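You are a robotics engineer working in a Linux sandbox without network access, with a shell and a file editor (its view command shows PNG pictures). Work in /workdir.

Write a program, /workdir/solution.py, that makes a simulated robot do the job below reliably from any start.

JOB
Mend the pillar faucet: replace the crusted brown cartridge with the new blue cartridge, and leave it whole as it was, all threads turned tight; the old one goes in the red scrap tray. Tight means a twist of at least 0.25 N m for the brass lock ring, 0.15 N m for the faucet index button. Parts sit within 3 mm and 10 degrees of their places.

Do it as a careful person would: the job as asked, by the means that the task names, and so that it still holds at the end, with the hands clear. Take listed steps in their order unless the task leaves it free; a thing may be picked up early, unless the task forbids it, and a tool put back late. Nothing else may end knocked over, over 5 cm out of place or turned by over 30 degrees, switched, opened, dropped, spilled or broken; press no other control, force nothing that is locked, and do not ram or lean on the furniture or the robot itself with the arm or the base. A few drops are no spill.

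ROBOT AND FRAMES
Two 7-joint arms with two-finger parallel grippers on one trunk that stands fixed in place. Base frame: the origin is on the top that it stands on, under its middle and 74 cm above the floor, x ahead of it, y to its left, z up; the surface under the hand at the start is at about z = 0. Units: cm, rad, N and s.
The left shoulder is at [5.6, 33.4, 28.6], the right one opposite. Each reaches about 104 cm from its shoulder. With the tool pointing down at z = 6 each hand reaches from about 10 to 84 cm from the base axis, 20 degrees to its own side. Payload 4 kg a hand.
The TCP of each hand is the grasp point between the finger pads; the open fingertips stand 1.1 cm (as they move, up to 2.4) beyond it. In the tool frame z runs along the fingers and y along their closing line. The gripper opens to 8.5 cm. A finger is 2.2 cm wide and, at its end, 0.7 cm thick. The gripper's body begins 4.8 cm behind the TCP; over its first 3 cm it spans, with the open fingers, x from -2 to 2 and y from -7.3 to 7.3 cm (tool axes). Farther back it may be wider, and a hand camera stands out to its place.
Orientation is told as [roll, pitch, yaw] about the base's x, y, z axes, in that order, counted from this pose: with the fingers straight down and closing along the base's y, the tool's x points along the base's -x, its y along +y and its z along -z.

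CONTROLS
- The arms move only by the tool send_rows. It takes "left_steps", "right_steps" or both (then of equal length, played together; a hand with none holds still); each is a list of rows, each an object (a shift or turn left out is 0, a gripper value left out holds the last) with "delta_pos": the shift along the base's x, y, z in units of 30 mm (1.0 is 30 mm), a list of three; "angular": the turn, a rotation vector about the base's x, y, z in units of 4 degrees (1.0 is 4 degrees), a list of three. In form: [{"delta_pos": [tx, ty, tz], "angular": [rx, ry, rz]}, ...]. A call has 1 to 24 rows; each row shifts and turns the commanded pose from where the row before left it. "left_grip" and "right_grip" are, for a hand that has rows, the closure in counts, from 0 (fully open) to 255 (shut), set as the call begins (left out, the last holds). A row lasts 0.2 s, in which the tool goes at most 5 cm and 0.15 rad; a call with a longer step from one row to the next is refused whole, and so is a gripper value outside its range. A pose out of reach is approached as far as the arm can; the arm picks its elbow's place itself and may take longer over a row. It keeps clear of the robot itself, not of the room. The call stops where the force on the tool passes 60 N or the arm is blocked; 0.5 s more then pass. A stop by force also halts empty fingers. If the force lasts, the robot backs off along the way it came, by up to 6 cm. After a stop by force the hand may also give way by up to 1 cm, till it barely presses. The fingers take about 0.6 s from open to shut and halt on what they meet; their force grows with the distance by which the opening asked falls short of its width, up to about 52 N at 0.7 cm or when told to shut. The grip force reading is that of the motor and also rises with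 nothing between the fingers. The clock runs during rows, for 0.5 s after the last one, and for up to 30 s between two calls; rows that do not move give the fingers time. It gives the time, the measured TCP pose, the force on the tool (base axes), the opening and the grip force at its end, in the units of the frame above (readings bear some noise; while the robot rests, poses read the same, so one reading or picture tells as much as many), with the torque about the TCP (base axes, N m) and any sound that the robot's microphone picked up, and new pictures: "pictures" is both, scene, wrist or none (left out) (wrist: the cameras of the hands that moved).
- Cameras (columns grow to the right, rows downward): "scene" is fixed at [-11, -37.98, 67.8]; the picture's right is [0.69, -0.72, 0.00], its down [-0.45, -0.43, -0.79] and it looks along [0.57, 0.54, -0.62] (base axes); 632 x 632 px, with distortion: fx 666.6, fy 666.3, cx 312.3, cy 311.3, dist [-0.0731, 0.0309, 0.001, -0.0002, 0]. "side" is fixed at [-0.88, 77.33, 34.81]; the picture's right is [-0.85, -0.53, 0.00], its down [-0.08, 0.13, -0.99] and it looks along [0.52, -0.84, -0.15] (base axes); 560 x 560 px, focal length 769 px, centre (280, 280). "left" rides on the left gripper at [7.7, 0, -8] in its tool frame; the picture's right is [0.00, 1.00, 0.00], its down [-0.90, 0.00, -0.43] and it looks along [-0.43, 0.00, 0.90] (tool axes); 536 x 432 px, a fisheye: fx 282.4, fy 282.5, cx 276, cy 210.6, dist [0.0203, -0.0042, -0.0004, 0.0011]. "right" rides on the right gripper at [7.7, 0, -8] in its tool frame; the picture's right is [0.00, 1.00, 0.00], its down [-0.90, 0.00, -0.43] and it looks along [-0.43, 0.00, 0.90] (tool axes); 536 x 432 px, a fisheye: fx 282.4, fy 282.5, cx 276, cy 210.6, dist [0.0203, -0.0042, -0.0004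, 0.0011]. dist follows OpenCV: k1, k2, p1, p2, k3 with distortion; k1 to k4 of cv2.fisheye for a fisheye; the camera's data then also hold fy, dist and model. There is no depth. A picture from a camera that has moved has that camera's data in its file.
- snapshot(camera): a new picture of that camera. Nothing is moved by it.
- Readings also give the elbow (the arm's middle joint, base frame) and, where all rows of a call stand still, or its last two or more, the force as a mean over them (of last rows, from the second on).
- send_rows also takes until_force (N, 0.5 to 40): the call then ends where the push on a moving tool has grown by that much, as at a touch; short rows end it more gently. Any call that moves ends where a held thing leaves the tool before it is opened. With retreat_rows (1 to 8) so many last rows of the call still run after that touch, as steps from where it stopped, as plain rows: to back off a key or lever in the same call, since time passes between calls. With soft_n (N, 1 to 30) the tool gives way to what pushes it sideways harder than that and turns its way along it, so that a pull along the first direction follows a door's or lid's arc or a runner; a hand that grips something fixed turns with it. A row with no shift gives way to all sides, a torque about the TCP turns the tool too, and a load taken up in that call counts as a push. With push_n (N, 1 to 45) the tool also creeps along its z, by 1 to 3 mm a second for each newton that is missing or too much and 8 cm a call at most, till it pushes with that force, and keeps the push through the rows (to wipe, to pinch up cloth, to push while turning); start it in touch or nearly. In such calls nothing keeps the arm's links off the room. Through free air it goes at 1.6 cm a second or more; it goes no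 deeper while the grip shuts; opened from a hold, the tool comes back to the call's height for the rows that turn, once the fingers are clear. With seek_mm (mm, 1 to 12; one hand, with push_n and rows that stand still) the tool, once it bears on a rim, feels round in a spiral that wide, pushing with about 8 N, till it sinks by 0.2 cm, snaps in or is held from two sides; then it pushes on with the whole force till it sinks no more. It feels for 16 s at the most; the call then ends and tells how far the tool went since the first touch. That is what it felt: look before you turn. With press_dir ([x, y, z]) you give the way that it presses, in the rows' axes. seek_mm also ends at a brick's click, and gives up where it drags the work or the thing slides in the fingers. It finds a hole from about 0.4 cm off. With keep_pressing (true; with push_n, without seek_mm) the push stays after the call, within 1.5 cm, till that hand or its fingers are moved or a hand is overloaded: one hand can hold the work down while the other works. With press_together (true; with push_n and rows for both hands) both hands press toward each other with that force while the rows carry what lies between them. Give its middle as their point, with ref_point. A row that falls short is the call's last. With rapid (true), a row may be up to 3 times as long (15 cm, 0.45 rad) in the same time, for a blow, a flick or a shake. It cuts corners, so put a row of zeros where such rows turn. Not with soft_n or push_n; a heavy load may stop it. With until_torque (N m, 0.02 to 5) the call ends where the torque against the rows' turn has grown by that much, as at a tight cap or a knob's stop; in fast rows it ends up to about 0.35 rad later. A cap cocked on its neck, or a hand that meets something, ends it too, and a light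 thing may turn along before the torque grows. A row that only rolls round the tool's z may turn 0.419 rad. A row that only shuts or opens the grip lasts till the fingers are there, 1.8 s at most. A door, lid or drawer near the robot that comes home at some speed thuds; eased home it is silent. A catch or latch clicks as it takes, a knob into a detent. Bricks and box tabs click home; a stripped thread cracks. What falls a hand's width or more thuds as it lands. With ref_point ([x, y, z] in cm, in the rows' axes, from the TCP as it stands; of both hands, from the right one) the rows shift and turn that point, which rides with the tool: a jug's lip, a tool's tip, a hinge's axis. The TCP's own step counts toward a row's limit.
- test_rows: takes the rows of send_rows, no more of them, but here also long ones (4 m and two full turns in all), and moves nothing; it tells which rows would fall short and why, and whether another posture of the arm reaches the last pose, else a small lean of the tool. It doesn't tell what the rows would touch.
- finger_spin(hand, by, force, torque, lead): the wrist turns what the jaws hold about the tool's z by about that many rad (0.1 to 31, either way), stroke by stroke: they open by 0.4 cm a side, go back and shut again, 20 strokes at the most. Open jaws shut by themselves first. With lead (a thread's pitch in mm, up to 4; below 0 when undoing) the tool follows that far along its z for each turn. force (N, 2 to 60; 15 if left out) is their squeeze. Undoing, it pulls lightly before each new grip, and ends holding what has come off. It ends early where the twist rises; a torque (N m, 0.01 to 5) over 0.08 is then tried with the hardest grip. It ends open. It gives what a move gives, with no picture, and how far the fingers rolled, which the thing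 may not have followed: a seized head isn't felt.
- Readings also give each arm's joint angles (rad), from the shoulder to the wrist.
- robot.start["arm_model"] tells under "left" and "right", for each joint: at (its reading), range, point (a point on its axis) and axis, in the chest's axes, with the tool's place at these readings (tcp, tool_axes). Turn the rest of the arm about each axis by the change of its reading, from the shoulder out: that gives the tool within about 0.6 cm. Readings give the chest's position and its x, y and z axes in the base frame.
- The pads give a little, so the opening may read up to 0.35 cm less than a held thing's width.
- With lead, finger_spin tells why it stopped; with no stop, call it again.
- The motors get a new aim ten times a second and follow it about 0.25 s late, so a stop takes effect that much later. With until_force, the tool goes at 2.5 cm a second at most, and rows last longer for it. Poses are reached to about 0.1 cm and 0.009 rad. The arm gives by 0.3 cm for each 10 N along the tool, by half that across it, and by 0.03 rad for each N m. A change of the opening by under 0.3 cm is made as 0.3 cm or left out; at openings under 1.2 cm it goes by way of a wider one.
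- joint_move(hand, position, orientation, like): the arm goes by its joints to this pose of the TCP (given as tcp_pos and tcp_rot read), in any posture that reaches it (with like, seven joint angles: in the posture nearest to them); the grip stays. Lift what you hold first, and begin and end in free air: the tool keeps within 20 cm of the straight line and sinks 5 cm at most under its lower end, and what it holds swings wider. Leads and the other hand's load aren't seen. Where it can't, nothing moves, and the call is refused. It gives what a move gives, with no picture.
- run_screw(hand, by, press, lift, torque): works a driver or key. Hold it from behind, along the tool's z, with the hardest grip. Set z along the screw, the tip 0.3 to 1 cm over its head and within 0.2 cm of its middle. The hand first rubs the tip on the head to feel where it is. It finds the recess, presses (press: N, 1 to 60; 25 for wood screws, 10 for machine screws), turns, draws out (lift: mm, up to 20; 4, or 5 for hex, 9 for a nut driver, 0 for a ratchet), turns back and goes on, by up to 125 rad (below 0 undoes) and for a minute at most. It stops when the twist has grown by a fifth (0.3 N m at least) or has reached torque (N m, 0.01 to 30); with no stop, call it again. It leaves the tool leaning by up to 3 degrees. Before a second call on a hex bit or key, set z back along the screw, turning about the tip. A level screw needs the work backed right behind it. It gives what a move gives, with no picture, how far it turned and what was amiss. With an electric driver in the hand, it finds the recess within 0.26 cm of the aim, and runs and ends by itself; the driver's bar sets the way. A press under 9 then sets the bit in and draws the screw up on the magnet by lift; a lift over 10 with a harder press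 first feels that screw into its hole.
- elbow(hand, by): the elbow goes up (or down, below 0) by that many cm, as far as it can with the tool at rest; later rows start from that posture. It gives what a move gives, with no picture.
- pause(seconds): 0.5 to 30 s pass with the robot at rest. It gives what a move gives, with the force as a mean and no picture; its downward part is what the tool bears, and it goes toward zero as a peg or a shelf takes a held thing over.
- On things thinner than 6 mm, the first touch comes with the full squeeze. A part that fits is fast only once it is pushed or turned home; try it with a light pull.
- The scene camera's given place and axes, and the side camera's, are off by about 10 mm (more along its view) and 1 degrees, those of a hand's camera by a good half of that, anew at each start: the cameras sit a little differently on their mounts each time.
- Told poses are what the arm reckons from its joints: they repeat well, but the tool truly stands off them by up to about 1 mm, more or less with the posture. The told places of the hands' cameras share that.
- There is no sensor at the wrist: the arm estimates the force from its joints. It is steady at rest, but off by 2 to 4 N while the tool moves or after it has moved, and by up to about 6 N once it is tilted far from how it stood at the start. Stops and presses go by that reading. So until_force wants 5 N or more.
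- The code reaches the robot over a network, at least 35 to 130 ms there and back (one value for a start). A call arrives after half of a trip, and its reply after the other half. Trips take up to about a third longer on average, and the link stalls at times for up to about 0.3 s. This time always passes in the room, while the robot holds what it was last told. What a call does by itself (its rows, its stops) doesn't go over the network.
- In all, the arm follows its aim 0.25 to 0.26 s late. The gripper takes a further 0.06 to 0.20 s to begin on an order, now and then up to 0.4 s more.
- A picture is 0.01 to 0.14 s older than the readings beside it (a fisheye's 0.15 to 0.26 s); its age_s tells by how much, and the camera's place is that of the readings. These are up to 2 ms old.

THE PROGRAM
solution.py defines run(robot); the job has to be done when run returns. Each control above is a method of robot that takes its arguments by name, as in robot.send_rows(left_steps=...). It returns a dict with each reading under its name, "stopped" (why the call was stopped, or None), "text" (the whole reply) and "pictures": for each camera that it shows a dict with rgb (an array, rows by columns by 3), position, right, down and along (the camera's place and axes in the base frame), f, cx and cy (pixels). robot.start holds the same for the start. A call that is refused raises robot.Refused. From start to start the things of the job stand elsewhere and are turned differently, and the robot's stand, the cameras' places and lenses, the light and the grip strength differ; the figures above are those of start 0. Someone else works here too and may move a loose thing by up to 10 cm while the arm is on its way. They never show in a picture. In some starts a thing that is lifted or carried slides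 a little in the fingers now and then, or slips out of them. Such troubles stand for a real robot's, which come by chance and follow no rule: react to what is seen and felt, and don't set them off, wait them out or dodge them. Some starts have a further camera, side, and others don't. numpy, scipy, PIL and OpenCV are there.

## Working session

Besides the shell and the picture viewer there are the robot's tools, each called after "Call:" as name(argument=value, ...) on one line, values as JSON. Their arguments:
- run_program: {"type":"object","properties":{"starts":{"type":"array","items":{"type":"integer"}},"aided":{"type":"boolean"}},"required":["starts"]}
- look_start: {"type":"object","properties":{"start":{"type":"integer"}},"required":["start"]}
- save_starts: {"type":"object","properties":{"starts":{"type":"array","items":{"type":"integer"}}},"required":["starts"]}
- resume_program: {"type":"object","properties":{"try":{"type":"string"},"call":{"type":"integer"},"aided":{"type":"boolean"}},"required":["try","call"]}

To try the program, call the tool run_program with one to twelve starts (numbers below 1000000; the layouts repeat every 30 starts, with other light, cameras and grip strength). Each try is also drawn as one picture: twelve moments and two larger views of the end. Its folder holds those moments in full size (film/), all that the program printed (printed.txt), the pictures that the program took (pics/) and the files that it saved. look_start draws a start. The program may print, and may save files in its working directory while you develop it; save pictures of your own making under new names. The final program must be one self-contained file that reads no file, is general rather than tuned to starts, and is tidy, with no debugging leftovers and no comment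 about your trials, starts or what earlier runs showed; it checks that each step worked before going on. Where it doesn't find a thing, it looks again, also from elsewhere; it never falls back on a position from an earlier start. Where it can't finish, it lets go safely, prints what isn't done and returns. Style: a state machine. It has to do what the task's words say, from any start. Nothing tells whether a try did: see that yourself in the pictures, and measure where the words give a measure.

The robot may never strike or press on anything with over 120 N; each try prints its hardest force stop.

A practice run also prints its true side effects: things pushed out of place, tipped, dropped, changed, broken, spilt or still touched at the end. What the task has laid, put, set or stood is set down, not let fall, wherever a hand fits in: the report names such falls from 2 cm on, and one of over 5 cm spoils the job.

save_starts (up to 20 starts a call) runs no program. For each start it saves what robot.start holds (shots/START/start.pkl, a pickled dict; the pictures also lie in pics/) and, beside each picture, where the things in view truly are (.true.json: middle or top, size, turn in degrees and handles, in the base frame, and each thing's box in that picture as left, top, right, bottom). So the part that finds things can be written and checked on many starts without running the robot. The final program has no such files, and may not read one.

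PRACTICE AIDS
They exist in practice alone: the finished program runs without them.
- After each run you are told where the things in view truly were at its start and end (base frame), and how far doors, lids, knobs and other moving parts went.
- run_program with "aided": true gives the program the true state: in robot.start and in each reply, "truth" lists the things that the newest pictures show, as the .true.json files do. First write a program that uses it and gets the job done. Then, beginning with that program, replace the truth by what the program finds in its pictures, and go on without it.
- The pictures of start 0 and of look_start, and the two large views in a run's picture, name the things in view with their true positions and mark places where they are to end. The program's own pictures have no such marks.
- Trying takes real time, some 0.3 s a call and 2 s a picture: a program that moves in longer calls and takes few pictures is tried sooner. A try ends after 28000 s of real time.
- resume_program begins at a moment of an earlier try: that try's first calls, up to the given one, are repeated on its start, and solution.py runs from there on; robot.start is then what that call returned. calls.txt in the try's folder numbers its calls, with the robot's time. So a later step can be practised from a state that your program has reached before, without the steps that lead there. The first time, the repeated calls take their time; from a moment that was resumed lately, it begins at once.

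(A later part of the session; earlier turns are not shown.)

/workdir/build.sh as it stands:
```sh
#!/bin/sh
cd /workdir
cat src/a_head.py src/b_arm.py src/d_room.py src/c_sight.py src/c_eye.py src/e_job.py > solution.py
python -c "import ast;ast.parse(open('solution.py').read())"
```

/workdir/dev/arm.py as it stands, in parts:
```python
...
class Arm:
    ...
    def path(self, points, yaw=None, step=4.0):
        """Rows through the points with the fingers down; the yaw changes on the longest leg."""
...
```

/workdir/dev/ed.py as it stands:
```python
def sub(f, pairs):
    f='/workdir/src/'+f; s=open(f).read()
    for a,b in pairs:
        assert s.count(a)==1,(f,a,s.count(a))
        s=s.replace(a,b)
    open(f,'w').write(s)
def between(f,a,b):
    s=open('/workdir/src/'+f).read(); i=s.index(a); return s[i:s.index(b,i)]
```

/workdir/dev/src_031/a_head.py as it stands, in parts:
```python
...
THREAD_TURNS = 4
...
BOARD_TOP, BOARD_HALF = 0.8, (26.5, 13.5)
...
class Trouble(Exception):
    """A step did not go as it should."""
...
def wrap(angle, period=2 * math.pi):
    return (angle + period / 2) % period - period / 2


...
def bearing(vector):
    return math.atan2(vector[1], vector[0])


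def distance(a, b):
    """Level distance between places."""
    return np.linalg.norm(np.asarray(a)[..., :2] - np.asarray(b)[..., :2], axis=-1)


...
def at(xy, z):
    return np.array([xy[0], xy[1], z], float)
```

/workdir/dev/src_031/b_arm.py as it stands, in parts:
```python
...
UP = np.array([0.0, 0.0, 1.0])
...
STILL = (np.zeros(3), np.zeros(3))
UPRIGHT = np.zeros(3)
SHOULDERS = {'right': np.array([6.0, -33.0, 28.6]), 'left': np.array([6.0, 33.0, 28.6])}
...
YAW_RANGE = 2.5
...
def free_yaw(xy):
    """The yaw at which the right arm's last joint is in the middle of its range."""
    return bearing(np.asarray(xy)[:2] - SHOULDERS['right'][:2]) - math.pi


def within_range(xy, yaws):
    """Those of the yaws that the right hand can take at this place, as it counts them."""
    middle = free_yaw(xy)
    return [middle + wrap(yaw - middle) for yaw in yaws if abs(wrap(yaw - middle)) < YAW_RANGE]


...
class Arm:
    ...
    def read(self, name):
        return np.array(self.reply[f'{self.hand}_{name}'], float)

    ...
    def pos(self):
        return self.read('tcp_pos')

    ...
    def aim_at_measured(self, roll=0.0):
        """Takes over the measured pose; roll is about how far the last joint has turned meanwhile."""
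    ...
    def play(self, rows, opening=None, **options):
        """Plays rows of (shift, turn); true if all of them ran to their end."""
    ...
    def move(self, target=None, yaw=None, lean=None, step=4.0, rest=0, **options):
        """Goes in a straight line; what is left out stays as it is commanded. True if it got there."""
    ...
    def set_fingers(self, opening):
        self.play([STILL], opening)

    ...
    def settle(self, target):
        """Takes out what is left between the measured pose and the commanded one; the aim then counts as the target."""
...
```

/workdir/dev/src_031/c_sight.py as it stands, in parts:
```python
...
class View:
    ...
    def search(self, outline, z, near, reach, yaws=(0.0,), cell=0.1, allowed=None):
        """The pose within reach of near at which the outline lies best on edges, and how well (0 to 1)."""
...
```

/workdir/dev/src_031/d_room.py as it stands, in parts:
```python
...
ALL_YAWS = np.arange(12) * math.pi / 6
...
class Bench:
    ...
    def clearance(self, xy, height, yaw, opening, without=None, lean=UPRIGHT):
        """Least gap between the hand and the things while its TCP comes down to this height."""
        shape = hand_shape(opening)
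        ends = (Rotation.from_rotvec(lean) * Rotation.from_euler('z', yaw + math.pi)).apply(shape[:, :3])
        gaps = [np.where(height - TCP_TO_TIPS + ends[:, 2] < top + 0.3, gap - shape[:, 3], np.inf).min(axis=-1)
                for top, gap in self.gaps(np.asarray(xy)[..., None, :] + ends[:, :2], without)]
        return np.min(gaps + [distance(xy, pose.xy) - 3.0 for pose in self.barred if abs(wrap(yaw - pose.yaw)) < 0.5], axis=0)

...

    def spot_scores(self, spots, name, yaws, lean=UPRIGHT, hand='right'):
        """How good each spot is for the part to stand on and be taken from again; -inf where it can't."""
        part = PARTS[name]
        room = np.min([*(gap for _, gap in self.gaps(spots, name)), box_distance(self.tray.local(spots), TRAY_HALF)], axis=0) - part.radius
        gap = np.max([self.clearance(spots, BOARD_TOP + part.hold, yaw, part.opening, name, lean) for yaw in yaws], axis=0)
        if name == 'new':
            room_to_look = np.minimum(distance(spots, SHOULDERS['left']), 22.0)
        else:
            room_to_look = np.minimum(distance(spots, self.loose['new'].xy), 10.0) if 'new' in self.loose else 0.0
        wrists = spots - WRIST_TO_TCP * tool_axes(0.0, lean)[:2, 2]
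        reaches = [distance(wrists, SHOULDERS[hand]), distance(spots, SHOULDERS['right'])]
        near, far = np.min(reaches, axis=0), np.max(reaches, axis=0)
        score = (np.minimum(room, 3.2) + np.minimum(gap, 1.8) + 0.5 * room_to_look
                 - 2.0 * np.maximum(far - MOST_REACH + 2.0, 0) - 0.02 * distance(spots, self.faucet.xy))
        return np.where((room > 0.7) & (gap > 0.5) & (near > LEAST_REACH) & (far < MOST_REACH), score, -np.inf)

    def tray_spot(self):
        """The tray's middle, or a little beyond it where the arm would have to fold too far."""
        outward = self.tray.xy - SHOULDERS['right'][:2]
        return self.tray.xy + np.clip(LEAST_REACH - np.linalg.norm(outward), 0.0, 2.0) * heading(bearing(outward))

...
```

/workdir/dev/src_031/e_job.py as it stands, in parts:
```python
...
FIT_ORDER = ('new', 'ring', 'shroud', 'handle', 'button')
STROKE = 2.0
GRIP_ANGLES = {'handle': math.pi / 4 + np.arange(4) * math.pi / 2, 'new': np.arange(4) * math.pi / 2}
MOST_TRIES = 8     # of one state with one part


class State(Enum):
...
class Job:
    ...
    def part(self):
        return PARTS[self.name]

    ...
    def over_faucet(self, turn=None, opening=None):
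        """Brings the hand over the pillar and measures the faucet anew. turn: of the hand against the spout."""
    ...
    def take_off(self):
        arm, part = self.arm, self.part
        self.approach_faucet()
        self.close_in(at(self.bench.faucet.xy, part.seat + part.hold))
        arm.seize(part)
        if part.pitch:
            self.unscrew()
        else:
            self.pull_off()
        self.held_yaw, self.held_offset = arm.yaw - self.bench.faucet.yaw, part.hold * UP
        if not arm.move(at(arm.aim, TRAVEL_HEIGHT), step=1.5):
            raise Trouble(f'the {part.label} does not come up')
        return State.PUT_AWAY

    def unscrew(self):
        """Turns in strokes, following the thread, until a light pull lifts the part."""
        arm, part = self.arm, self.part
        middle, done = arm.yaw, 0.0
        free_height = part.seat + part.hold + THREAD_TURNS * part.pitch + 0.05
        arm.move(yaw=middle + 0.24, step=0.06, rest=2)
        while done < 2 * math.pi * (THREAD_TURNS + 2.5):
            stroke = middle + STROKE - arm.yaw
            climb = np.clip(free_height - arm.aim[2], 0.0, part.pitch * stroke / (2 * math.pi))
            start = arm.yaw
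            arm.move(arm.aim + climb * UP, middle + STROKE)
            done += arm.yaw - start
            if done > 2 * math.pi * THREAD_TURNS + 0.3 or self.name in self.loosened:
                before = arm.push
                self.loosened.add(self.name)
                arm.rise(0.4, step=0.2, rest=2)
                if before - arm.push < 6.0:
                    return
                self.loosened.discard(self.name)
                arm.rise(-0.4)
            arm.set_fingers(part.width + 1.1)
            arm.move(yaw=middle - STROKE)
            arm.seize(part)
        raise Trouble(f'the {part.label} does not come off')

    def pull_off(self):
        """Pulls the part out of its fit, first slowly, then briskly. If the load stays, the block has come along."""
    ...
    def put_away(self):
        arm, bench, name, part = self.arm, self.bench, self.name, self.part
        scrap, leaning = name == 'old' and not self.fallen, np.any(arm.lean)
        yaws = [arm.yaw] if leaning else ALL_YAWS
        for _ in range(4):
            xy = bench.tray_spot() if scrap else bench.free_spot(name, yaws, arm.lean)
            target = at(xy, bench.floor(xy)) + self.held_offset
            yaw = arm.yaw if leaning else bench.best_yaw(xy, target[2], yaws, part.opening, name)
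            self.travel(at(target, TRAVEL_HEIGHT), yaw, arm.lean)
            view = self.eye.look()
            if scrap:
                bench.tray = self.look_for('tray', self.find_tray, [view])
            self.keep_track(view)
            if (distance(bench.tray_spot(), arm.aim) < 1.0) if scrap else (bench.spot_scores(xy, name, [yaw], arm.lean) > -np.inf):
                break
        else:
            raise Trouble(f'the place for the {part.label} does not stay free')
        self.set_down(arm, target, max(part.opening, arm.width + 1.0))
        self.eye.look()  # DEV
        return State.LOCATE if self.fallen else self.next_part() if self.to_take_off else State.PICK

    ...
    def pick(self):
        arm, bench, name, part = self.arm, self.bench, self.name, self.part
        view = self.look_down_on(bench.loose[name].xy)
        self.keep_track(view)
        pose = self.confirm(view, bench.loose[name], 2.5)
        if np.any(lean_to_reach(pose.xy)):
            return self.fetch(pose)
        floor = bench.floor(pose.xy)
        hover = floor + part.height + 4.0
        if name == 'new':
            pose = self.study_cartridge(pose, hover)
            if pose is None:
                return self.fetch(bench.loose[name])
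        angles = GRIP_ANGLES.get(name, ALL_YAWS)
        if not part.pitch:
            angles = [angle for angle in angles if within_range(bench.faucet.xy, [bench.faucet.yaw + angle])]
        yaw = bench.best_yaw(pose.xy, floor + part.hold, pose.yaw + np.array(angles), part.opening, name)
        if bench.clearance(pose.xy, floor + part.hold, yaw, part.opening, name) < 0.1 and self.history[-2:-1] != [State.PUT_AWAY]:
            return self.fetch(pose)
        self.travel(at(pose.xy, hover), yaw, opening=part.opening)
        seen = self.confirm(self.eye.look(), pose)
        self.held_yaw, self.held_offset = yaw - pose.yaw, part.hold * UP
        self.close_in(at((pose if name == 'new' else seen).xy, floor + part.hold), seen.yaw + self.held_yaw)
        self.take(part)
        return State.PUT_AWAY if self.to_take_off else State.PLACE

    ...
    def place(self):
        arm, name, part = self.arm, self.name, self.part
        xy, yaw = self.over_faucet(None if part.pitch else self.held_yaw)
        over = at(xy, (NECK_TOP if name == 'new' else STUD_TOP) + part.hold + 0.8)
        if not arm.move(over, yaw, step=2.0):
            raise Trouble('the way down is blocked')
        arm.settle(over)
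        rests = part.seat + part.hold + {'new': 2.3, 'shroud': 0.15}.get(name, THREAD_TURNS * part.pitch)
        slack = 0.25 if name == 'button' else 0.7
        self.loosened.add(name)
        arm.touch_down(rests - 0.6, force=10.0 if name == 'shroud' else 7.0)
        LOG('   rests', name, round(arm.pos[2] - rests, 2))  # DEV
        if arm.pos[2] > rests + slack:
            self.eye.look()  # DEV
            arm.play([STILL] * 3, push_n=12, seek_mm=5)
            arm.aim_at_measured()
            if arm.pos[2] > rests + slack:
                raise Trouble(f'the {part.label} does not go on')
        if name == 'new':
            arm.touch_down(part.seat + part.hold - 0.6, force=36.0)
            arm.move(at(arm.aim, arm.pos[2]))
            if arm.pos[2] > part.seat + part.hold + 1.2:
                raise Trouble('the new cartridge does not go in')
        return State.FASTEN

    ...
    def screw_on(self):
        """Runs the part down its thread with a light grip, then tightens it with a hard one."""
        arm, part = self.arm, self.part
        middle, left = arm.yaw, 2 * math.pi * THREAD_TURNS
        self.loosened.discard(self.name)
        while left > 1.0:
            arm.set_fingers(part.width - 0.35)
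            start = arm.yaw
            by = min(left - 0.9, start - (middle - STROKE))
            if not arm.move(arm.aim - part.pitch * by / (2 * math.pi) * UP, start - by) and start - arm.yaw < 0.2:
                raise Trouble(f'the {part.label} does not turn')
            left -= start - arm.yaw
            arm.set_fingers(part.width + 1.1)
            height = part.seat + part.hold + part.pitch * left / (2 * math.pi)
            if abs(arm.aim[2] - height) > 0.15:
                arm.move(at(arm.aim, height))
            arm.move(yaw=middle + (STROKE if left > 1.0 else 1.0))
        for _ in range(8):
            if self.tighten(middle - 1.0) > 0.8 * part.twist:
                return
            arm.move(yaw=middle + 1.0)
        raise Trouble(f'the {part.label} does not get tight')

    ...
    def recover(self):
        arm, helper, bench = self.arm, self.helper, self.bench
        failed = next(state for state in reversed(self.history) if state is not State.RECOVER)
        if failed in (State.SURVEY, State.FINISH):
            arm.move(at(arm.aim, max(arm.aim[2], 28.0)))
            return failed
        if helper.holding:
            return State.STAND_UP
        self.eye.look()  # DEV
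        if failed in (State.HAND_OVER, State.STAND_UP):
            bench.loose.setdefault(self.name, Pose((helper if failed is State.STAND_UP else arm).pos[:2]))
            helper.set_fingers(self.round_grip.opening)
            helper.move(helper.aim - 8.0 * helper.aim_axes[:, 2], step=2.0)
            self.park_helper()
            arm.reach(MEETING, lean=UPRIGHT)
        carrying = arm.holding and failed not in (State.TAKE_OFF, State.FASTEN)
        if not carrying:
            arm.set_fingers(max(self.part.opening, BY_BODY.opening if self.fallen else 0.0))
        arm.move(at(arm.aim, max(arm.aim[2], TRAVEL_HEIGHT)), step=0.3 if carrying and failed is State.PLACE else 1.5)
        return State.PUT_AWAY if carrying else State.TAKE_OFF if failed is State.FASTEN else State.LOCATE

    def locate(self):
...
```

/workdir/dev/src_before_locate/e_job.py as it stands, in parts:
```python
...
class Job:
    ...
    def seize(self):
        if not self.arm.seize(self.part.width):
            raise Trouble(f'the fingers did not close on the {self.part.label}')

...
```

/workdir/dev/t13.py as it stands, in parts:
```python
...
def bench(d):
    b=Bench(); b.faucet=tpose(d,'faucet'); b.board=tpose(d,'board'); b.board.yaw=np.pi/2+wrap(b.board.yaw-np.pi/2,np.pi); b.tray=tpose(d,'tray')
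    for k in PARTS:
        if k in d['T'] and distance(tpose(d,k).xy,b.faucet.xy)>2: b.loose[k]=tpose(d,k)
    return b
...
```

```bash
cd /workdir && python - <<'E'
import sys; sys.path.insert(0,'dev')
from ed import *
sub('a_head.py',[("    return math.atan2(vector[1], vector[0])","    return np.arctan2(vector[..., 1], vector[..., 0])")])
sub('b_arm.py',[("    return bearing(np.asarray(xy)[:2] - SHOULDERS['right'][:2]) - math.pi","    return bearing(np.asarray(xy)[..., :2] - SHOULDERS['right'][:2]) - math.pi")])
sub('d_room.py',[("def spot_scores(self, spots, name, yaws, lean=UPRIGHT, hand='right'):","def spot_scores(self, spots, name, yaws, lean=UPRIGHT, hand='right', slack=0.0):"),
("""        gap = np.max([self.clearance(spots, BOARD_TOP + part.hold, yaw, part.opening, name, lean) for yaw in yaws], axis=0)
""","""        gap = np.max([np.where((hand == 'left') | (np.abs(wrap(yaw - free_yaw(spots))) < YAW_RANGE),
                               self.clearance(spots, BOARD_TOP + part.hold, yaw, part.opening, name, lean), -np.inf)
                      for yaw in yaws], axis=0)
"""),
("(room > 0.7) & (gap > 0.5) &","(room > 0.7 - slack) & (gap > 0.5 - slack) &")])
sub('e_job.py',[("""            if (distance(bench.tray_spot(), arm.aim) < 1.0) if scrap else (bench.spot_scores(xy, name, [yaw], arm.lean) > -np.inf):
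                break
""","""            if distance(bench.tray_spot(), xy) < 1.0 if scrap else bench.spot_scores(xy, name, [yaw], arm.lean, slack=0.65) > -np.inf:
                break
""")])
E
grep -n "bearing(" src/*.py | grep -v "def \|cross_b" | cut -c1-150; grep -n -A6 "rests button" runs/032_start65/my_log.txt | head -12 | cut -c1-220;  grep -n -A8 "rests shroud" runs/032_start73/my_log.txt | head -12 | cut -c1-220; grep -n "seek" runs/032_start65/calls.txt runs/032_start73/calls.txt | cut -c1-400
```

```text
src/b_arm.py:28:    return bearing(np.asarray(xy)[..., :2] - SHOULDERS['right'][:2]) - math.pi
src/b_arm.py:100:        self.yaw += roll + wrap(bearing(-level[:2, 0]) - self.yaw - roll)
src/b_arm.py:214:            side = heading(bearing(self.pos - WRIST_TO_TCP * self.axes[:, 2] - shoulder) + math.pi / 2)
src/c_eye.py:115:    along = np.array([heading(bearing(place - view.place[:2])) for view, place in zip(views, places)])
src/c_eye.py:134:        weight = np.maximum(np.cos(angles - bearing(view.place[:2] - xy)) - 0.45, 0) * np.isfinite(streak)
src/d_room.py:129:        return self.tray.xy + np.clip(LEAST_REACH - np.linalg.norm(outward), 0.0, 2.0) * heading(bearing(outward))
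643:   rests button 0.63
644-[756.3] r n=3 d=[0.0 0.0 0.0] w=0.00 o=None: p=[33.19 5.98 17.63] rot=[-0.002 0.003 -2.178] F=[-0.3 0.9 1.2] Tz=-0.19 w=2.55 gf=41.1 j7=0.112 e=[16 -15 65]
645-   look 53
646-     T faucet index button [33.2, 6.1, 15.0] -136.0 tilt 0
647-[773.6] r n=3 d=[0.0 0.0 0.0] w=0.00 o=None: p=[33.03 5.87 17.67] rot=[0.003 0.018 -2.168] F=[11.4 -2.1 9.0] Tz=-0.17 w=2.55 gf=40.9 j7=0.101 e=[16 -15 65]
648-     | the right tool went since the first touch: [-0.14, -0.12, 0.04]
649-!! PLACE button the index button does not go on
--
877:   rests button 0.14
878-== fasten_button
879-[1012.9] r n=1 d=[0.0 0.0 0.0] w=0.00 o=2.1999999999999997: p=[33.21 6.01 17.13] rot=[0.0 -0.002 -2.187] F=[-0.1 0.5 1.5] Tz=-0.18 w=2.55 gf=21.5 j7=-0.065 e=[20 -17 65]
880-[1014.9] r n=5 d=[0.0 0.0 -0.05] w=-2.00 o=None: p=[33.19 5.93 17.17] rot=[-0.002 0.005 2.094] F=[1.5 -1.8 1.4] Tz=-0.23 w=2.55 gf=21.9 j7=-1.23 e=[3 0 54]
509:   rests shroud 1.75
510-[645.9] r n=3 d=[0.0 0.0 0.0] w=0.00 o=None: p=[19.12 -2.68 13.06] rot=[-0.004 0.003 -0.419] F=[-1.2 0.0 1.6] Tz=-0.03 w=4.99 gf=37.5 j7=1.426 e=[15 -22 68]
511-   look 36
512-     T faucet bell shroud [19.2, -2.8, 12.2] -81.0 tilt 0
513-[656.8] r n=3 d=[0.0 0.0 0.0] w=0.00 o=None: p=[18.98 -2.74 11.27] rot=[-0.004 -0.007 -0.445] F=[0.5 1.2 4.2] Tz=-0.04 w=4.99 gf=37.8 j7=1.351 e=[15 -21 68]
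514-     | the right tool went since the first touch: [-0.05, 0.01, 0.01]
515-     | stopped in row 3 (right hand): it sank and bears again, or is held from two sides; the commanded pose is now the measured one
516-== fasten_shroud
517-[658.0] r n=1 d=[0.0 0.0 0.0] w=0.00 o=6.8: p=[18.96 -2.74 11.26] rot=[-0.002 -0.007 -0.445] F=[0.2 1.4 2.4] Tz=-0.03 w=6.8 gf=0.0 j7=1.351 e=[15 -21 68]
```

```bash
cd /workdir && python - <<'E'
import glob,re
for f in sorted(glob.glob('runs/0[23]*/my_log.txt')):
    L=open(f).read().split('\n')
    for i,l in enumerate(L):
        if 'went since the first' in l:
            j=max(k for k in range(i) if 'rests' in L[k] or L[k].startswith('=='))
            T=[x.strip()[-36:] for x in L[j:i] if x.startswith('     T')]
            g=lambda s: re.search(r'p=\[[^]]*\]',s)[0]+re.search(r' F=\[[^]]*\]',s)[0]
            pre=[x for x in L[:j] if x.startswith('[')][-1]
            print(f[5:16],L[j].strip(),T[-1:],g(pre)[:22],'->',g(L[i-1]),L[i].split(':')[-1],L[i+1][28:70] if '|' in L[i+1] else L[i+1][:50])
E
```

```text
020_start3/ rests new 0.45 ['idge [32.1, 9.2, 13.1] -115.0 tilt 1'] p=[32.03 9.36 17.05] F -> p=[31.87 9.16 16.26] F=[2.0 -2.5 7.0]  [-0.15, -0.16, -0.79]    look 41 seek_new
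023_start37 rests new 0.83 ['ridge [29.4, 5.3, 13.7] -85.0 tilt 0'] p=[29.27 5.26 17.43] F -> p=[29.16 5.17 16.71] F=[-0.6 0.4 1.0]  [-0.09, -0.06, -0.68] ht hand): it sank and bears again, or is h
032_start65 rests button 0.63 ['tton [33.2, 6.1, 15.0] -136.0 tilt 0'] p=[33.19 5.98 17.63] F -> p=[33.03 5.87 17.67] F=[11.4 -2.1 9.0]  [-0.14, -0.12, 0.04] !! PLACE button the index button does not go on
032_start73 rests shroud 1.75 ['roud [19.2, -2.8, 12.2] -81.0 tilt 0'] p=[19.11 -2.68 13.05]  -> p=[18.98 -2.74 11.27] F=[0.5 1.2 4.2]  [-0.05, 0.01, 0.01] ht hand): it sank and bears again, or is h
032_start77 rests button 0.28 ['tton [35.3, 1.6, 15.3] -139.0 tilt 1'] p=[35.29 1.58 17.28] F -> p=[35.25 1.51 17.0] F=[-0.1 3.0 3.2]  [-0.04, -0.08, -0.28] ht hand): it sank and bears again, or is h
```

```bash
cd /workdir && cat > dev/yaws.py <<'E'
import glob,re,sys,math
w=lambda a:(a+180)%360-180
for r in sorted(sys.argv[1:]):
    L=open(r+'/my_log.txt').read().split('\n'); st=''; T={}; o={}; done={}
    for l in L:
        if l.startswith('=='):
            if st: o[st]=dict(T)
            st=l[3:]
        g=re.match(r'\s+T (.*) \[(.*)\] (\S+) tilt (\S+)',l)
        if g: T[g[1].split()[-1]]=float(g[3]); 
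        if g and st.startswith('put_away') and g[1].split()[-1]==st[9:] and ('lift',st[9:]) not in o: o['lift',st[9:]]=float(g[3])
        g=re.match(r'\s+twist (\w+) (\S+)',l)
        if g: o['tw',g[1]]=float(g[2])
    s=r[5:]
    for k in ('ring','button'):
        if 'fasten_'+k in o:
            f=o['fasten_'+k]['block']; a=o['place_'+k][k]; b=o['fasten_'+k][k]
            s+=f"  {k}: placed {w(a-f):5.0f} end {w(b-f):5.0f} diff {w(b-a):5.0f} tw {o['tw',k]:.2f}"
    print(s)
E
python dev/yaws.py runs/032_* runs/023_* 2>&1
```

```text
023_start11  ring: placed  -125 end  -132 diff    -7 tw 0.48  button: placed   -69 end   -78 diff    -9 tw 0.35
023_start15  ring: placed   -62 end   -69 diff    -7 tw 0.57  button: placed  -137 end  -150 diff   -13 tw 0.38
023_start20  ring: placed   -66 end   -74 diff    -8 tw 0.72  button: placed   -22 end   -33 diff   -11 tw 0.41
023_start23  ring: placed   -49 end   -57 diff    -8 tw 0.55  button: placed   -49 end   -60 diff   -11 tw 0.32
023_start37  ring: placed   -45 end   -52 diff    -7 tw 0.61  button: placed   -66 end   -77 diff   -11 tw 0.45
023_start38  ring: placed  -102 end  -111 diff    -9 tw 0.78  button: placed    -2 end   -10 diff    -8 tw 0.27
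023_start4
023_start40  ring: placed   -52 end   -58 diff    -6 tw 0.55  button: placed   -99 end  -109 diff   -10 tw 0.36
023_start48  ring: placed   -76 end   -84 diff    -8 tw 0.47  button: placed   -99 end  -105 diff    -6 tw 0.27
023_start49  ring: placed   -66 end   -76 diff   -10 tw 0.90  button: placed   -68 end   -80 diff   -12 tw 0.35
023_start56  ring: placed    63 end    52 diff   -11 tw 0.95  button: placed   -78 end   -93 diff   -15 tw 0.45
023_start59
032_start60  ring: placed   -42 end   -52 diff   -10 tw 0.77  button: placed   -74 end   -82 diff    -8 tw 0.36
032_start61  ring: placed   -62 end   -73 diff   -11 tw 0.82  button: placed   -67 end   -77 diff   -10 tw 0.38
032_start62  ring: placed   -72 end   -80 diff    -8 tw 0.66  button: placed   -55 end   -67 diff   -12 tw 0.36
032_start65  ring: placed   -67 end   -77 diff   -10 tw 0.70  button: placed   -78 end   156 diff  -126 tw 0.36
032_start66  ring: placed   -72 end   -80 diff    -8 tw 0.46  button: placed   -11 end   -21 diff   -10 tw 0.31
032_start69  ring: placed   -81 end   -96 diff   -15 tw 0.69  button: placed   -64 end   -74 diff   -10 tw 0.45
032_start72
032_start73  ring: placed   -72 end   -84 diff   -12 tw 0.92  button: placed   -70 end   -76 diff    -6 tw 0.24
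032_start74  ring: placed   -61 end   -74 diff   -13 tw 0.60  button: placed   -57 end   -73 diff   -16 tw 0.43
032_start76  ring: placed   -65 end   -78 diff   -13 tw 0.64  button: placed   -71 end   -81 diff   -10 tw 0.27
032_start77  ring: placed   -55 end   -65 diff   -10 tw 0.66  button: placed   -55 end   -63 diff    -8 tw 0.26
032_start81  ring: placed   -46 end   -55 diff    -9 tw 0.80  button: placed   133 end   126 diff    -7 tw 0.37
```

```bash
cd /workdir && cat > dev/yaws2.py <<'E'
import glob,re,sys,math
w=lambda a:(a+180)%360-180
full={'ring':'brass lock ring','button':'faucet index button'}
for r in sorted(sys.argv[1:]):
    L=open(r+'/my_log.txt').read().split('\n'); s=r[5:].ljust(12)
    for k in ('button','ring'):
        st=''; part=None; hand=None; held=False; errs=[]; seen=set(); f0=None
        for l in L:
            if l.startswith('=='): st=l[3:]
            g=re.match(r'\s+T (.*) \[(.*)\] (\S+) tilt (\S+)',l)
            if g and 'block' in g[1] and part is None: f0=float(g[3])
            if st=='take_off_'+k and part is None: part=f0
            if g and g[1]==full[k] and part is not None and st.endswith(k) and not st.startswith('take'): errs.append(f'{st[:3]}{w(float(g[3])-part):+.0f}')
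            g=re.search(r'\] r .*rot=\[\S+ \S+ (\S+)\].* w=(\S+) gf=(\S+) j7=(\S+)',l)
            if g:
                y=math.degrees(float(g[1])); m=re.search(r'\] w=(\S+) o=',l); d=math.degrees(float(m[1])) if m else 0
                if held and hand is not None and part is not None and st.endswith(k): part+=d+w(y-hand-d)
                hand=y; held=float(g[3])>10
        s+=f' {k}: '+' '.join(errs[:7]).ljust(40)
    print(s)
E
python dev/yaws2.py runs/032_*
```

```text
032_start60  button: put-2 put-2 pla-2 fas+21                 ring: put-3 put-3 pic+1 pla+0 fas+2           
032_start61  button: put-2 put-2 pla-2 fas-4                  ring: put+2 put+2 pla+2 fas+6                 
032_start62  button: put-9 put-8 pla-8 fas+3                  ring: put+5 put+5 pla+5 fas+33                
032_start65  button: put+0 put-1 pla-1 pla-1 rec+112 rec+108 han+173 ring: put+1 put-1 pla-2 fas+2                 
032_start66  button: put-2 put-2 pla-2 fas+22                 ring: put-1 put-1 pla-5 fas+3                 
032_start69  button: put-17 put-16 pla-16 fas+6               ring: put-2 put-2 pla-2 fas+1                 
032_start72  button: put+3 put+3                              ring: put-2 put-2 giv-2                       
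032_start73  button: put-3 put-3 pla-3 fas+3                  ring: put-3 put-3 pla-4 fas+1                 
032_start74  button: put+2 put+1 pla+1 fas+2                  ring: put+1 put+1 pla-0 fas+3                 
032_start76  button: put-4 put-4 pla-4 fas-3                  ring: put+0 put+1 pla+1 fas+3                 
032_start77  button: put+3 put+3 pla-0 pla-0 fas+8            ring: put+1 put+1 pla+1 fas+3                 
032_start81  button: put-1 put-1 pla-0 fas+33                 ring: put-0 put-0 pla-0 fas+1                 
```

```bash
cd /workdir && python - <<'E'
import sys; sys.path.insert(0,'dev')
from ed import *
sub('e_job.py',[
("STROKE = 2.0\n","STROKE = 2.0\nTIGHTENING_TURN = 0.17\nMOST_SLIDE = 1.1    # of a part in the fingers\n"),
("MOST_TRIES = 8     # of","MOST_TRIES = 8      # of"),
("""        arm.seize(part)
        if part.pitch:
            self.unscrew()
        else:
            self.pull_off()
        self.held_yaw, self.held_offset = arm.yaw - self.bench.faucet.yaw, part.hold * UP
""","""        arm.seize(part)
        self.held_yaw, self.held_offset = arm.yaw - self.bench.faucet.yaw, part.hold * UP
        if part.pitch:
            self.unscrew()
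        else:
            self.pull_off()
"""),
("""        arm.move(yaw=middle + 0.24, step=0.06, rest=2)
""","""        self.held_yaw += TIGHTENING_TURN    # it is to go on that far short of the turn that it has now
        arm.move(yaw=middle + 0.24, step=0.06, rest=2)
"""),
("""            arm.set_fingers(part.width + 1.1)
            arm.move(yaw=middle - STROKE)
            arm.seize(part)
""","""            arm.set_fingers(part.width + 1.1)
            self.held_yaw += middle - STROKE - arm.yaw
            arm.move(yaw=middle - STROKE)
            arm.seize(part)
"""),
("""        angles = GRIP_ANGLES.get(name, ALL_YAWS)
        if not part.pitch:
            angles = [angle for angle in angles if within_range(bench.faucet.xy, [bench.faucet.yaw + angle])]
""","""        angles = [angle for angle in GRIP_ANGLES.get(name, ALL_YAWS) if within_range(bench.faucet.xy, [bench.faucet.yaw + angle])]
"""),
("        xy, yaw = self.over_faucet(None if part.pitch else self.held_yaw)\n","        xy, yaw = self.over_faucet(self.held_yaw)\n"),
("""            arm.play([STILL] * 3, push_n=12, seek_mm=5)
            arm.aim_at_measured()
            if arm.pos[2] > rests + slack:
                raise Trouble(f'the {part.label} does not go on')
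        if name == 'new':
""","""            arm.play([STILL] * 3, push_n=12, seek_mm=4)
            arm.aim_at_measured()
        if arm.pos[2] > rests + (slack if name == 'new' else MOST_SLIDE):
            raise Trouble(f'the {part.label} does not go on')
        if arm.pos[2] > rests + slack:      # it is on, but has slid down in the fingers
            arm.set_fingers(part.opening)
            arm.aim_at_measured()
            arm.settle(at(xy, rests))
        elif name == 'new':
"""),
("        middle, left = arm.yaw, 2 * math.pi * THREAD_TURNS\n","        middle, left = free_yaw(arm.aim), 2 * math.pi * THREAD_TURNS\n"),
("            by = min(left - 0.9, start - (middle - STROKE))\n","            by = np.clip(start - (middle - STROKE), 0.0, left - 0.9)\n"),
("""step=0.3 if carrying and failed is State.PLACE else 1.5)
""","""step=0.3 if carrying and failed is State.PLACE else 1.5)
        arm.aim_at_measured()
"""),
])
E
./build.sh; grep -n "loosened" src/e_job.py
```

```text
44:        self.loosened = set()           # threaded parts that may sit on the faucet without being screwed on
253:            if done > 2 * math.pi * THREAD_TURNS + 0.3 or self.name in self.loosened:
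255:                self.loosened.add(self.name)
259:                self.loosened.discard(self.name)
369:        self.loosened.add(name)
427:        self.loosened.discard(self.name)
```

Call:
run_program(starts=[65,72,84,85,87,88,64,89,63,67], aided=true)

```text
start 65: the program ran to its end; ended at 807 s after 474 calls; force stops 0; side effects: none; picture: runs/033_start65/film.png
truly, at the start (base frame, cm): pillar faucet on its stone block middle [32.4, 8.0, 5.4], turned -69.0 degrees; new blue cartridge middle [24.4, 25.2, 4.8], turned 178.0 degrees; cross handle middle [33.1, 6.1, 12.8], turned -69.0 degrees; faucet bell shroud middle [33.1, 6.1, 10.3], turned -69.0 degrees; faucet index button middle [33.1, 6.1, 14.4], turned -69.0 degrees; red scrap tray top [28.2, -9.2, 1.2], turned -93.0 degrees; faucet leaflet middle [58.8, 14.6, 13.3], turned -89.0 degrees; grey work board middle [32.4, 7.6, 0.4], turned -93.0 degrees; red scrap tray middle [28.2, -9.2, 2.0], turned -93.0 degrees; left sliding door middle [80.0, 17.0, 29.5], slid to 51.9 (shut 0.0, open 51.9)
truly, at the end (base frame, cm): pillar faucet on its stone block middle [32.4, 8.0, 5.4], turned -69.0 degrees; new blue cartridge middle [33.2, 6.1, 10.7], turned -69.0 degrees; cross handle middle [33.2, 6.1, 12.8], turned -69.0 degrees; faucet bell shroud middle [33.1, 6.1, 10.3], turned -69.0 degrees; faucet index button middle [33.1, 6.1, 14.4], turned -69.0 degrees; crusted brown cartridge middle [28.3, -9.1, 5.2], turned -60.0 degrees; red scrap tray top [28.3, -9.1, 1.2], turned -93.0 degrees; grey work board middle [32.5, 7.7, 0.4], turned -93.0 degrees; red scrap tray middle [28.3, -9.1, 2.0], turned -93.0 degrees; faucet leaflet middle [58.8, 14.6, 13.3], turned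 -89.0 degrees
truly, parts that move: left sliding door slides from 0 (shut) to 519 (open) mm: 519 at the start, 519 to 519 on the way, 519 at the end

start 72: the program ran to its end; ended at 821 s after 495 calls; force stops 0; side effects: none; picture: runs/033_start72/film.png
truly, at the start (base frame, cm): pillar faucet on its stone block middle [30.8, 1.3, 5.4], turned -85.0 degrees; new blue cartridge middle [22.7, 17.1, 4.8], turned 137.0 degrees; cross handle middle [31.0, -0.7, 12.8], turned -85.0 degrees; faucet bell shroud middle [31.0, -0.7, 10.3], turned -85.0 degrees; faucet index button middle [31.0, -0.7, 14.4], turned -85.0 degrees; red scrap tray top [31.0, -14.1, 1.2], turned -87.0 degrees; faucet leaflet middle [61.4, 0.7, 13.3], turned -90.0 degrees; grey work board middle [33.6, 3.0, 0.4], turned -87.0 degrees; left sliding door middle [80.0, 7.0, 29.5], slid to 51.9 (shut 0.0, open 51.9); red scrap tray middle [31.0, -14.1, 2.0], turned -87.0 degrees
truly, at the end (base frame, cm): pillar faucet on its stone block middle [30.8, 1.2, 5.4], turned -86.0 degrees; new blue cartridge middle [30.9, -0.8, 10.7], turned -86.0 degrees; cross handle middle [30.9, -0.8, 12.8], turned -87.0 degrees; faucet bell shroud middle [30.9, -0.8, 10.3], turned -87.0 degrees; faucet index button middle [30.9, -0.8, 14.4], turned -79.0 degrees; crusted brown cartridge middle [31.1, -14.2, 5.2], turned -90.0 degrees; red scrap tray top [31.0, -14.1, 1.2], turned -87.0 degrees; grey work board middle [33.7, 3.0, 0.4], turned -87.0 degrees; red scrap tray middle [31.0, -14.1, 2.0], turned -87.0 degrees; faucet leaflet middle [61.4, 0.7, 13.3], turned -90.0 degrees
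truly, parts that move: left sliding door slides from 0 (shut) to 519 (open) mm: 519 at the start, 519 to 519 on the way, 519 at the end
!! PICK shroud the bell shroud is no longer where it wa

start 84: the program ran to its end; ended at 859 s after 524 calls; force stops 0; side effects: none; picture: runs/033_start84/film.png
truly, at the start (base frame, cm): pillar faucet on its stone block middle [31.8, 9.5, 5.4], turned -101.0 degrees; new blue cartridge middle [20.2, 14.6, 4.8], turned -133.0 degrees; cross handle middle [31.4, 7.6, 12.8], turned -101.0 degrees; faucet bell shroud middle [31.4, 7.6, 10.3], turned -101.0 degrees; faucet index button middle [31.4, 7.6, 14.4], turned -101.0 degrees; red scrap tray top [26.3, -6.6, 1.2], turned -96.0 degrees; red scrap tray middle [26.3, -6.6, 2.0], turned -96.0 degrees; grey work board middle [31.6, 10.0, 0.4], turned -96.0 degrees; faucet leaflet middle [60.6, 8.4, 13.3], turned -89.0 degrees; left sliding door middle [80.0, 17.0, 29.5], slid to 51.9 (shut 0.0, open 51.9)
truly, at the end (base frame, cm): pillar faucet on its stone block middle [31.9, 8.4, 5.4], turned -102.0 degrees; new blue cartridge middle [20.2, 14.6, 4.8], turned -133.0 degrees; cross handle middle [33.6, 24.4, 1.7], turned -105.0 degrees; brass lock ring middle [37.6, -11.2, 1.7], turned -69.0 degrees; faucet bell shroud middle [24.5, 24.4, 2.3], turned -60.0 degrees; faucet index button middle [39.4, -3.4, 1.5], turned -47.0 degrees; crusted brown cartridge middle [31.4, 6.6, 11.8], turned -101.0 degrees; red scrap tray top [26.3, -6.5, 1.2], turned -96.0 degrees; grey work board middle [31.6, 10.0, 0.4], turned -96.0 degrees; red scrap tray middle [26.3, -6.5, 2.0], turned -96.0 degrees; faucet leaflet middle [60.6, 8.4, 13.3], turned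 -89.0 degrees
truly, parts that move: left sliding door slides from 0 (shut) to 519 (open) mm: 519 at the start, 519 to 519 on the way, 519 at the end
!! TAKE_OFF old the old cartridge is stuck
!! TAKE_OFF old the fingers did not close on the part
!! TAKE_OFF old the fingers did not close on the part
!! TAKE_OFF old the fingers did not close on the part
!! TAKE_OFF old the fingers did not close on the part
!! TAKE_OFF old the fingers did not close on the part
!! TAKE_OFF old the fingers did not close on the part
!! TAKE_OFF old the fingers did not close on the part
Stopped because the fingers did not close on the part. Not done: take off the old cartridge, fit the new cartridge, fit the lock ring, fit the bell shroud, fit the cross handle, fit the index button.

start 85: the program ran to its end; ended at 819 s after 499 calls; force stops 0; side effects: none; picture: runs/033_start85/film.png
truly, at the start (base frame, cm): pillar faucet on its stone block middle [32.4, 6.9, 5.4], turned -78.0 degrees; new blue cartridge middle [21.6, 22.8, 4.8], turned -174.0 degrees; cross handle middle [32.8, 4.9, 12.8], turned -78.0 degrees; faucet bell shroud middle [32.8, 4.9, 10.3], turned -78.0 degrees; faucet index button middle [32.8, 4.9, 14.4], turned -78.0 degrees; red scrap tray top [30.0, -10.4, 1.2], turned -85.0 degrees; red scrap tray middle [30.0, -10.4, 2.0], turned -85.0 degrees; grey work board middle [32.0, 6.8, 0.4], turned -85.0 degrees; faucet leaflet middle [59.9, 21.4, 13.3], turned -90.0 degrees; left sliding door middle [80.0, 17.0, 29.5], slid to 51.9 (shut 0.0, open 51.9)
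truly, at the end (base frame, cm): pillar faucet on its stone block middle [32.5, 7.0, 5.4], turned -79.0 degrees; new blue cartridge middle [32.9, 5.0, 10.7], turned -78.0 degrees; cross handle middle [32.9, 5.0, 12.8], turned -78.0 degrees; faucet bell shroud middle [32.9, 5.0, 10.3], turned -80.0 degrees; faucet index button middle [32.9, 5.0, 14.4], turned -76.0 degrees; crusted brown cartridge middle [30.2, -10.4, 5.2], turned -61.0 degrees; red scrap tray top [30.0, -10.3, 1.2], turned -85.0 degrees; grey work board middle [32.0, 6.9, 0.4], turned -85.0 degrees; red scrap tray middle [30.0, -10.3, 2.0], turned -85.0 degrees; faucet leaflet middle [59.9, 21.4, 13.3], turned -90.0 degrees
truly, parts that move: left sliding door slides from 0 (shut) to 519 (open) mm: 519 at the start, 519 to 519 on the way, 519 at the end

start 87: the program ran to its end; ended at 803 s after 477 calls; force stops 0; side effects: none; picture: runs/033_start87/film.png
truly, at the start (base frame, cm): pillar faucet on its stone block middle [27.3, 6.7, 5.4], turned -95.0 degrees; new blue cartridge middle [24.4, 22.0, 4.8], turned 11.0 degrees; cross handle middle [27.1, 4.7, 12.8], turned -95.0 degrees; faucet bell shroud middle [27.1, 4.7, 10.3], turned -95.0 degrees; faucet index button middle [27.1, 4.7, 14.4], turned -95.0 degrees; red scrap tray top [24.4, -9.1, 1.2], turned -93.0 degrees; faucet leaflet middle [55.7, 6.4, 13.3], turned -88.0 degrees; left sliding door middle [75.0, 12.0, 29.5], slid to 51.9 (shut 0.0, open 51.9); red scrap tray middle [24.4, -9.1, 2.0], turned -93.0 degrees; grey work board middle [28.8, 7.7, 0.4], turned -93.0 degrees
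truly, at the end (base frame, cm): pillar faucet on its stone block middle [27.4, 6.7, 5.4], turned -96.0 degrees; new blue cartridge middle [27.2, 4.7, 10.7], turned -96.0 degrees; cross handle middle [27.2, 4.7, 12.8], turned -96.0 degrees; faucet bell shroud middle [27.2, 4.7, 10.3], turned -95.0 degrees; faucet index button middle [27.2, 4.7, 14.4], turned -94.0 degrees; crusted brown cartridge middle [24.4, -9.0, 5.2], turned -90.0 degrees; red scrap tray top [24.5, -9.0, 1.2], turned -93.0 degrees; grey work board middle [28.9, 7.8, 0.4], turned -93.0 degrees; red scrap tray middle [24.5, -9.0, 2.0], turned -93.0 degrees; faucet leaflet middle [55.7, 6.4, 13.3], turned -88.0 degrees
truly, parts that move: left sliding door slides from 0 (shut) to 519 (open) mm: 519 at the start, 519 to 519 on the way, 519 at the end

start 88: the program ran to its end; ended at 918 s after 583 calls; force stops 0; side effects: none; picture: runs/033_start88/film.png
truly, at the start (base frame, cm): pillar faucet on its stone block middle [35.3, 4.0, 5.4], turned -91.0 degrees; new blue cartridge middle [22.8, 19.1, 4.8], turned -111.0 degrees; cross handle middle [35.3, 2.0, 12.8], turned -91.0 degrees; faucet bell shroud middle [35.3, 2.0, 10.3], turned -91.0 degrees; faucet index button middle [35.3, 2.0, 14.4], turned -91.0 degrees; red scrap tray top [31.2, -14.4, 1.2], turned -89.0 degrees; red scrap tray middle [31.2, -14.4, 2.0], turned -89.0 degrees; faucet leaflet middle [60.7, 2.3, 13.3], turned -87.0 degrees; grey work board middle [34.4, 2.6, 0.4], turned -89.0 degrees; left sliding door middle [80.0, 12.0, 29.5], slid to 51.9 (shut 0.0, open 51.9)
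truly, at the end (base frame, cm): pillar faucet on its stone block middle [35.6, 3.2, 5.4], turned -92.0 degrees; new blue cartridge middle [22.8, 19.1, 4.8], turned -111.0 degrees; cross handle middle [43.0, -10.5, 1.7], turned -75.0 degrees; brass lock ring middle [32.3, 24.2, 1.7], turned -56.0 degrees; faucet bell shroud middle [38.5, 18.3, 2.3], turned -149.0 degrees; faucet index button middle [24.6, 7.1, 1.5], turned -70.0 degrees; crusted brown cartridge middle [35.4, 1.2, 11.6], turned -92.0 degrees; red scrap tray top [31.2, -14.4, 1.2], turned -89.0 degrees; grey work board middle [34.4, 2.7, 0.4], turned -89.0 degrees; red scrap tray middle [31.2, -14.4, 2.0], turned -89.0 degrees; faucet leaflet middle [60.7, 2.3, 13.3], turned -87.0 degrees
truly, parts that move: left sliding door slides from 0 (shut) to 519 (open) mm: 519 at the start, 519 to 519 on the way, 519 at the end
!! TAKE_OFF old the old cartridge is stuck
!! TAKE_OFF old the fingers did not close on the part
!! TAKE_OFF old the fingers did not close on the part
!! TAKE_OFF old the fingers did not close on the part
!! TAKE_OFF old the fingers did not close on the part
!! TAKE_OFF old the fingers did not close on the part
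!! TAKE_OFF old the fingers did not close on the part
!! TAKE_OFF old the fingers did not close on the part
Stopped because the fingers did not close on the part. Not done: take off the old cartridge, fit the new cartridge, fit the lock ring, fit the bell shroud, fit the cross handle, fit the index button.

start 64: the program ran to its end; ended at 797 s after 486 calls; force stops 0; side effects: none; picture: runs/033_start64/film.png
truly, at the start (base frame, cm): pillar faucet on its stone block middle [29.7, 9.6, 5.4], turned -79.0 degrees; new blue cartridge middle [18.6, 23.0, 4.8], turned -77.0 degrees; cross handle middle [30.1, 7.7, 12.8], turned -79.0 degrees; faucet bell shroud middle [30.1, 7.7, 10.3], turned -79.0 degrees; faucet index button middle [30.1, 7.7, 14.4], turned -79.0 degrees; red scrap tray top [24.7, -8.0, 1.2], turned -88.0 degrees; left sliding door middle [75.0, 22.0, 29.5], slid to 51.9 (shut 0.0, open 51.9); faucet leaflet middle [54.7, 8.3, 13.3], turned -89.0 degrees; red scrap tray middle [24.7, -8.0, 2.0], turned -88.0 degrees; grey work board middle [27.7, 9.1, 0.4], turned -88.0 degrees
truly, at the end (base frame, cm): pillar faucet on its stone block middle [29.6, 9.5, 5.4], turned -80.0 degrees; new blue cartridge middle [30.0, 7.5, 10.7], turned -80.0 degrees; cross handle middle [30.0, 7.5, 12.8], turned -81.0 degrees; faucet bell shroud middle [30.0, 7.5, 10.3], turned -80.0 degrees; faucet index button middle [30.0, 7.5, 14.4], turned -94.0 degrees; crusted brown cartridge middle [24.7, -8.0, 5.2], turned -90.0 degrees; red scrap tray top [24.6, -8.0, 1.2], turned -88.0 degrees; grey work board middle [27.7, 9.1, 0.4], turned -88.0 degrees; faucet leaflet middle [54.7, 8.3, 13.3], turned -89.0 degrees; red scrap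 tray middle [24.6, -8.0, 2.0], turned -88.0 degrees
truly, parts that move: left sliding door slides from 0 (shut) to 519 (open) mm: 519 at the start, 519 to 519 on the way, 519 at the end

start 89: the program ran to its end; ended at 877 s after 493 calls; force stops 0; side effects: none; picture: runs/033_start89/film.png
truly, at the start (base frame, cm): pillar faucet on its stone block middle [36.0, 13.2, 5.4], turned -89.0 degrees; new blue cartridge middle [22.3, 29.2, 4.8], turned -87.0 degrees; cross handle middle [36.0, 11.2, 12.8], turned -89.0 degrees; faucet bell shroud middle [36.0, 11.2, 10.3], turned -89.0 degrees; faucet index button middle [36.0, 11.2, 14.4], turned -89.0 degrees; red scrap tray top [29.4, -6.0, 1.2], turned -92.0 degrees; red scrap tray middle [29.4, -6.0, 2.0], turned -92.0 degrees; faucet leaflet middle [61.0, 12.4, 13.3], turned -93.0 degrees; grey work board middle [33.6, 10.9, 0.4], turned -92.0 degrees; left sliding door middle [80.0, 17.0, 29.5], slid to 51.9 (shut 0.0, open 51.9)
truly, at the end (base frame, cm): pillar faucet on its stone block middle [36.1, 13.1, 5.4], turned -89.0 degrees; new blue cartridge middle [36.1, 11.2, 10.7], turned -90.0 degrees; cross handle middle [36.1, 11.1, 12.8], turned -90.0 degrees; faucet bell shroud middle [36.1, 11.1, 10.3], turned -88.0 degrees; faucet index button middle [36.1, 11.1, 14.4], turned -88.0 degrees; crusted brown cartridge middle [29.4, -5.9, 5.2], turned -91.0 degrees; red scrap tray top [29.5, -6.0, 1.2], turned -93.0 degrees; grey work board middle [33.7, 10.9, 0.4], turned -93.0 degrees; faucet leaflet middle [61.0, 12.4, 13.3], turned -93.0 degrees; red scrap tray middle [29.5, -6.0, 2.0], turned -93.0 degrees; left sliding door middle [80.0, 17.0, 29.5], slid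 to 51.9 (shut 0.0, open 51.9)
truly, parts that move: left sliding door slides from 0 (shut) to 519 (open) mm: 519 at the start, 519 to 519 on the way, 519 at the end

start 63: the program ran to its end; ended at 817 s after 510 calls; force stops 0; side effects: none; picture: runs/033_start63/film.png
truly, at the start (base frame, cm): pillar faucet on its stone block middle [32.9, 11.3, 5.4], turned -115.0 degrees; new blue cartridge middle [23.4, 26.8, 4.8], turned 47.0 degrees; cross handle middle [32.0, 9.5, 12.8], turned -115.0 degrees; faucet bell shroud middle [32.0, 9.5, 10.3], turned -115.0 degrees; faucet index button middle [32.0, 9.5, 14.4], turned -115.0 degrees; red scrap tray top [26.5, -4.9, 1.2], turned -95.0 degrees; red scrap tray middle [26.5, -4.9, 2.0], turned -95.0 degrees; faucet leaflet middle [61.2, 15.4, 13.3], turned -88.0 degrees; grey work board middle [31.5, 11.8, 0.4], turned -95.0 degrees; left sliding door middle [80.0, 17.0, 29.5], slid to 51.9 (shut 0.0, open 51.9)
truly, at the end (base frame, cm): pillar faucet on its stone block middle [32.8, 11.2, 5.4], turned -115.0 degrees; new blue cartridge middle [31.9, 9.4, 10.7], turned -115.0 degrees; cross handle middle [31.8, 9.4, 12.8], turned -115.0 degrees; faucet bell shroud middle [31.9, 9.3, 10.3], turned -115.0 degrees; faucet index button middle [31.9, 9.3, 14.4], turned -108.0 degrees; crusted brown cartridge middle [26.4, -5.0, 5.2], turned -121.0 degrees; red scrap tray top [26.5, -4.9, 1.2], turned -95.0 degrees; grey work board middle [31.4, 11.7, 0.4], turned -95.0 degrees; red scrap tray middle [26.5, -4.9, 2.0], turned -95.0 degrees; faucet leaflet middle [61.2, 15.4, 13.3], turned -88.0 degrees
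truly, parts that move: left sliding door slides from 0 (shut) to 519 (open) mm: 519 at the start, 519 to 519 on the way, 519 at the end
!! PICK handle the cross handle is no longer where it w

start 67: the program ran to its end; ended at 836 s after 487 calls; force stops 0; side effects: none; picture: runs/033_start67/film.png
truly, at the start (base frame, cm): pillar faucet on its stone block middle [29.0, 7.3, 5.4], turned -86.0 degrees; new blue cartridge middle [19.3, 5.5, 4.8], turned 176.0 degrees; cross handle middle [29.2, 5.3, 12.8], turned -86.0 degrees; faucet bell shroud middle [29.2, 5.3, 10.3], turned -86.0 degrees; faucet index button middle [29.2, 5.3, 14.4], turned -86.0 degrees; red scrap tray top [26.2, -12.3, 1.2], turned -88.0 degrees; heated towel rail switch middle [64.5, 4.6, 17.0], slid to 0.0 (shut 0.0, open 1.3); faucet leaflet middle [56.3, 16.5, 13.3], turned -90.0 degrees; red scrap tray middle [26.2, -12.3, 2.0], turned -88.0 degrees; grey work board middle [29.0, 4.8, 0.4], turned -88.0 degrees; left sliding door middle [75.0, 17.0, 29.5], slid to 51.9 (shut 0.0, open 51.9)
truly, at the end (base frame, cm): pillar faucet on its stone block middle [29.0, 7.2, 5.4], turned -86.0 degrees; new blue cartridge middle [29.1, 5.2, 10.7], turned -87.0 degrees; cross handle middle [29.1, 5.2, 12.8], turned -87.0 degrees; faucet bell shroud middle [29.1, 5.2, 10.3], turned -86.0 degrees; faucet index button middle [29.1, 5.2, 14.4], turned -92.0 degrees; crusted brown cartridge middle [26.0, -12.2, 5.2], turned -90.0 degrees; red scrap tray top [26.1, -12.3, 1.2], turned -88.0 degrees; grey work board middle [29.0, 4.8, 0.4], turned -88.0 degrees; red scrap tray middle [26.1, -12.3, 2.0], turned -88.0 degrees; faucet leaflet middle [56.3, 16.5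, 13.3], turned -90.0 degrees; heated towel rail switch middle [64.5, 4.6, 17.0], slid to 0.0 (shut 0.0, open 1.3)
truly, parts that move: heated towel rail switch slides from 0 (shut) to 13 (open) mm: 0 at the start, 0 to 0 on the way, 0 at the end; left sliding door slides from 0 (shut) to 519 (open) mm: 519 at the start, 519 to 519 on the way, 519 at the end
```

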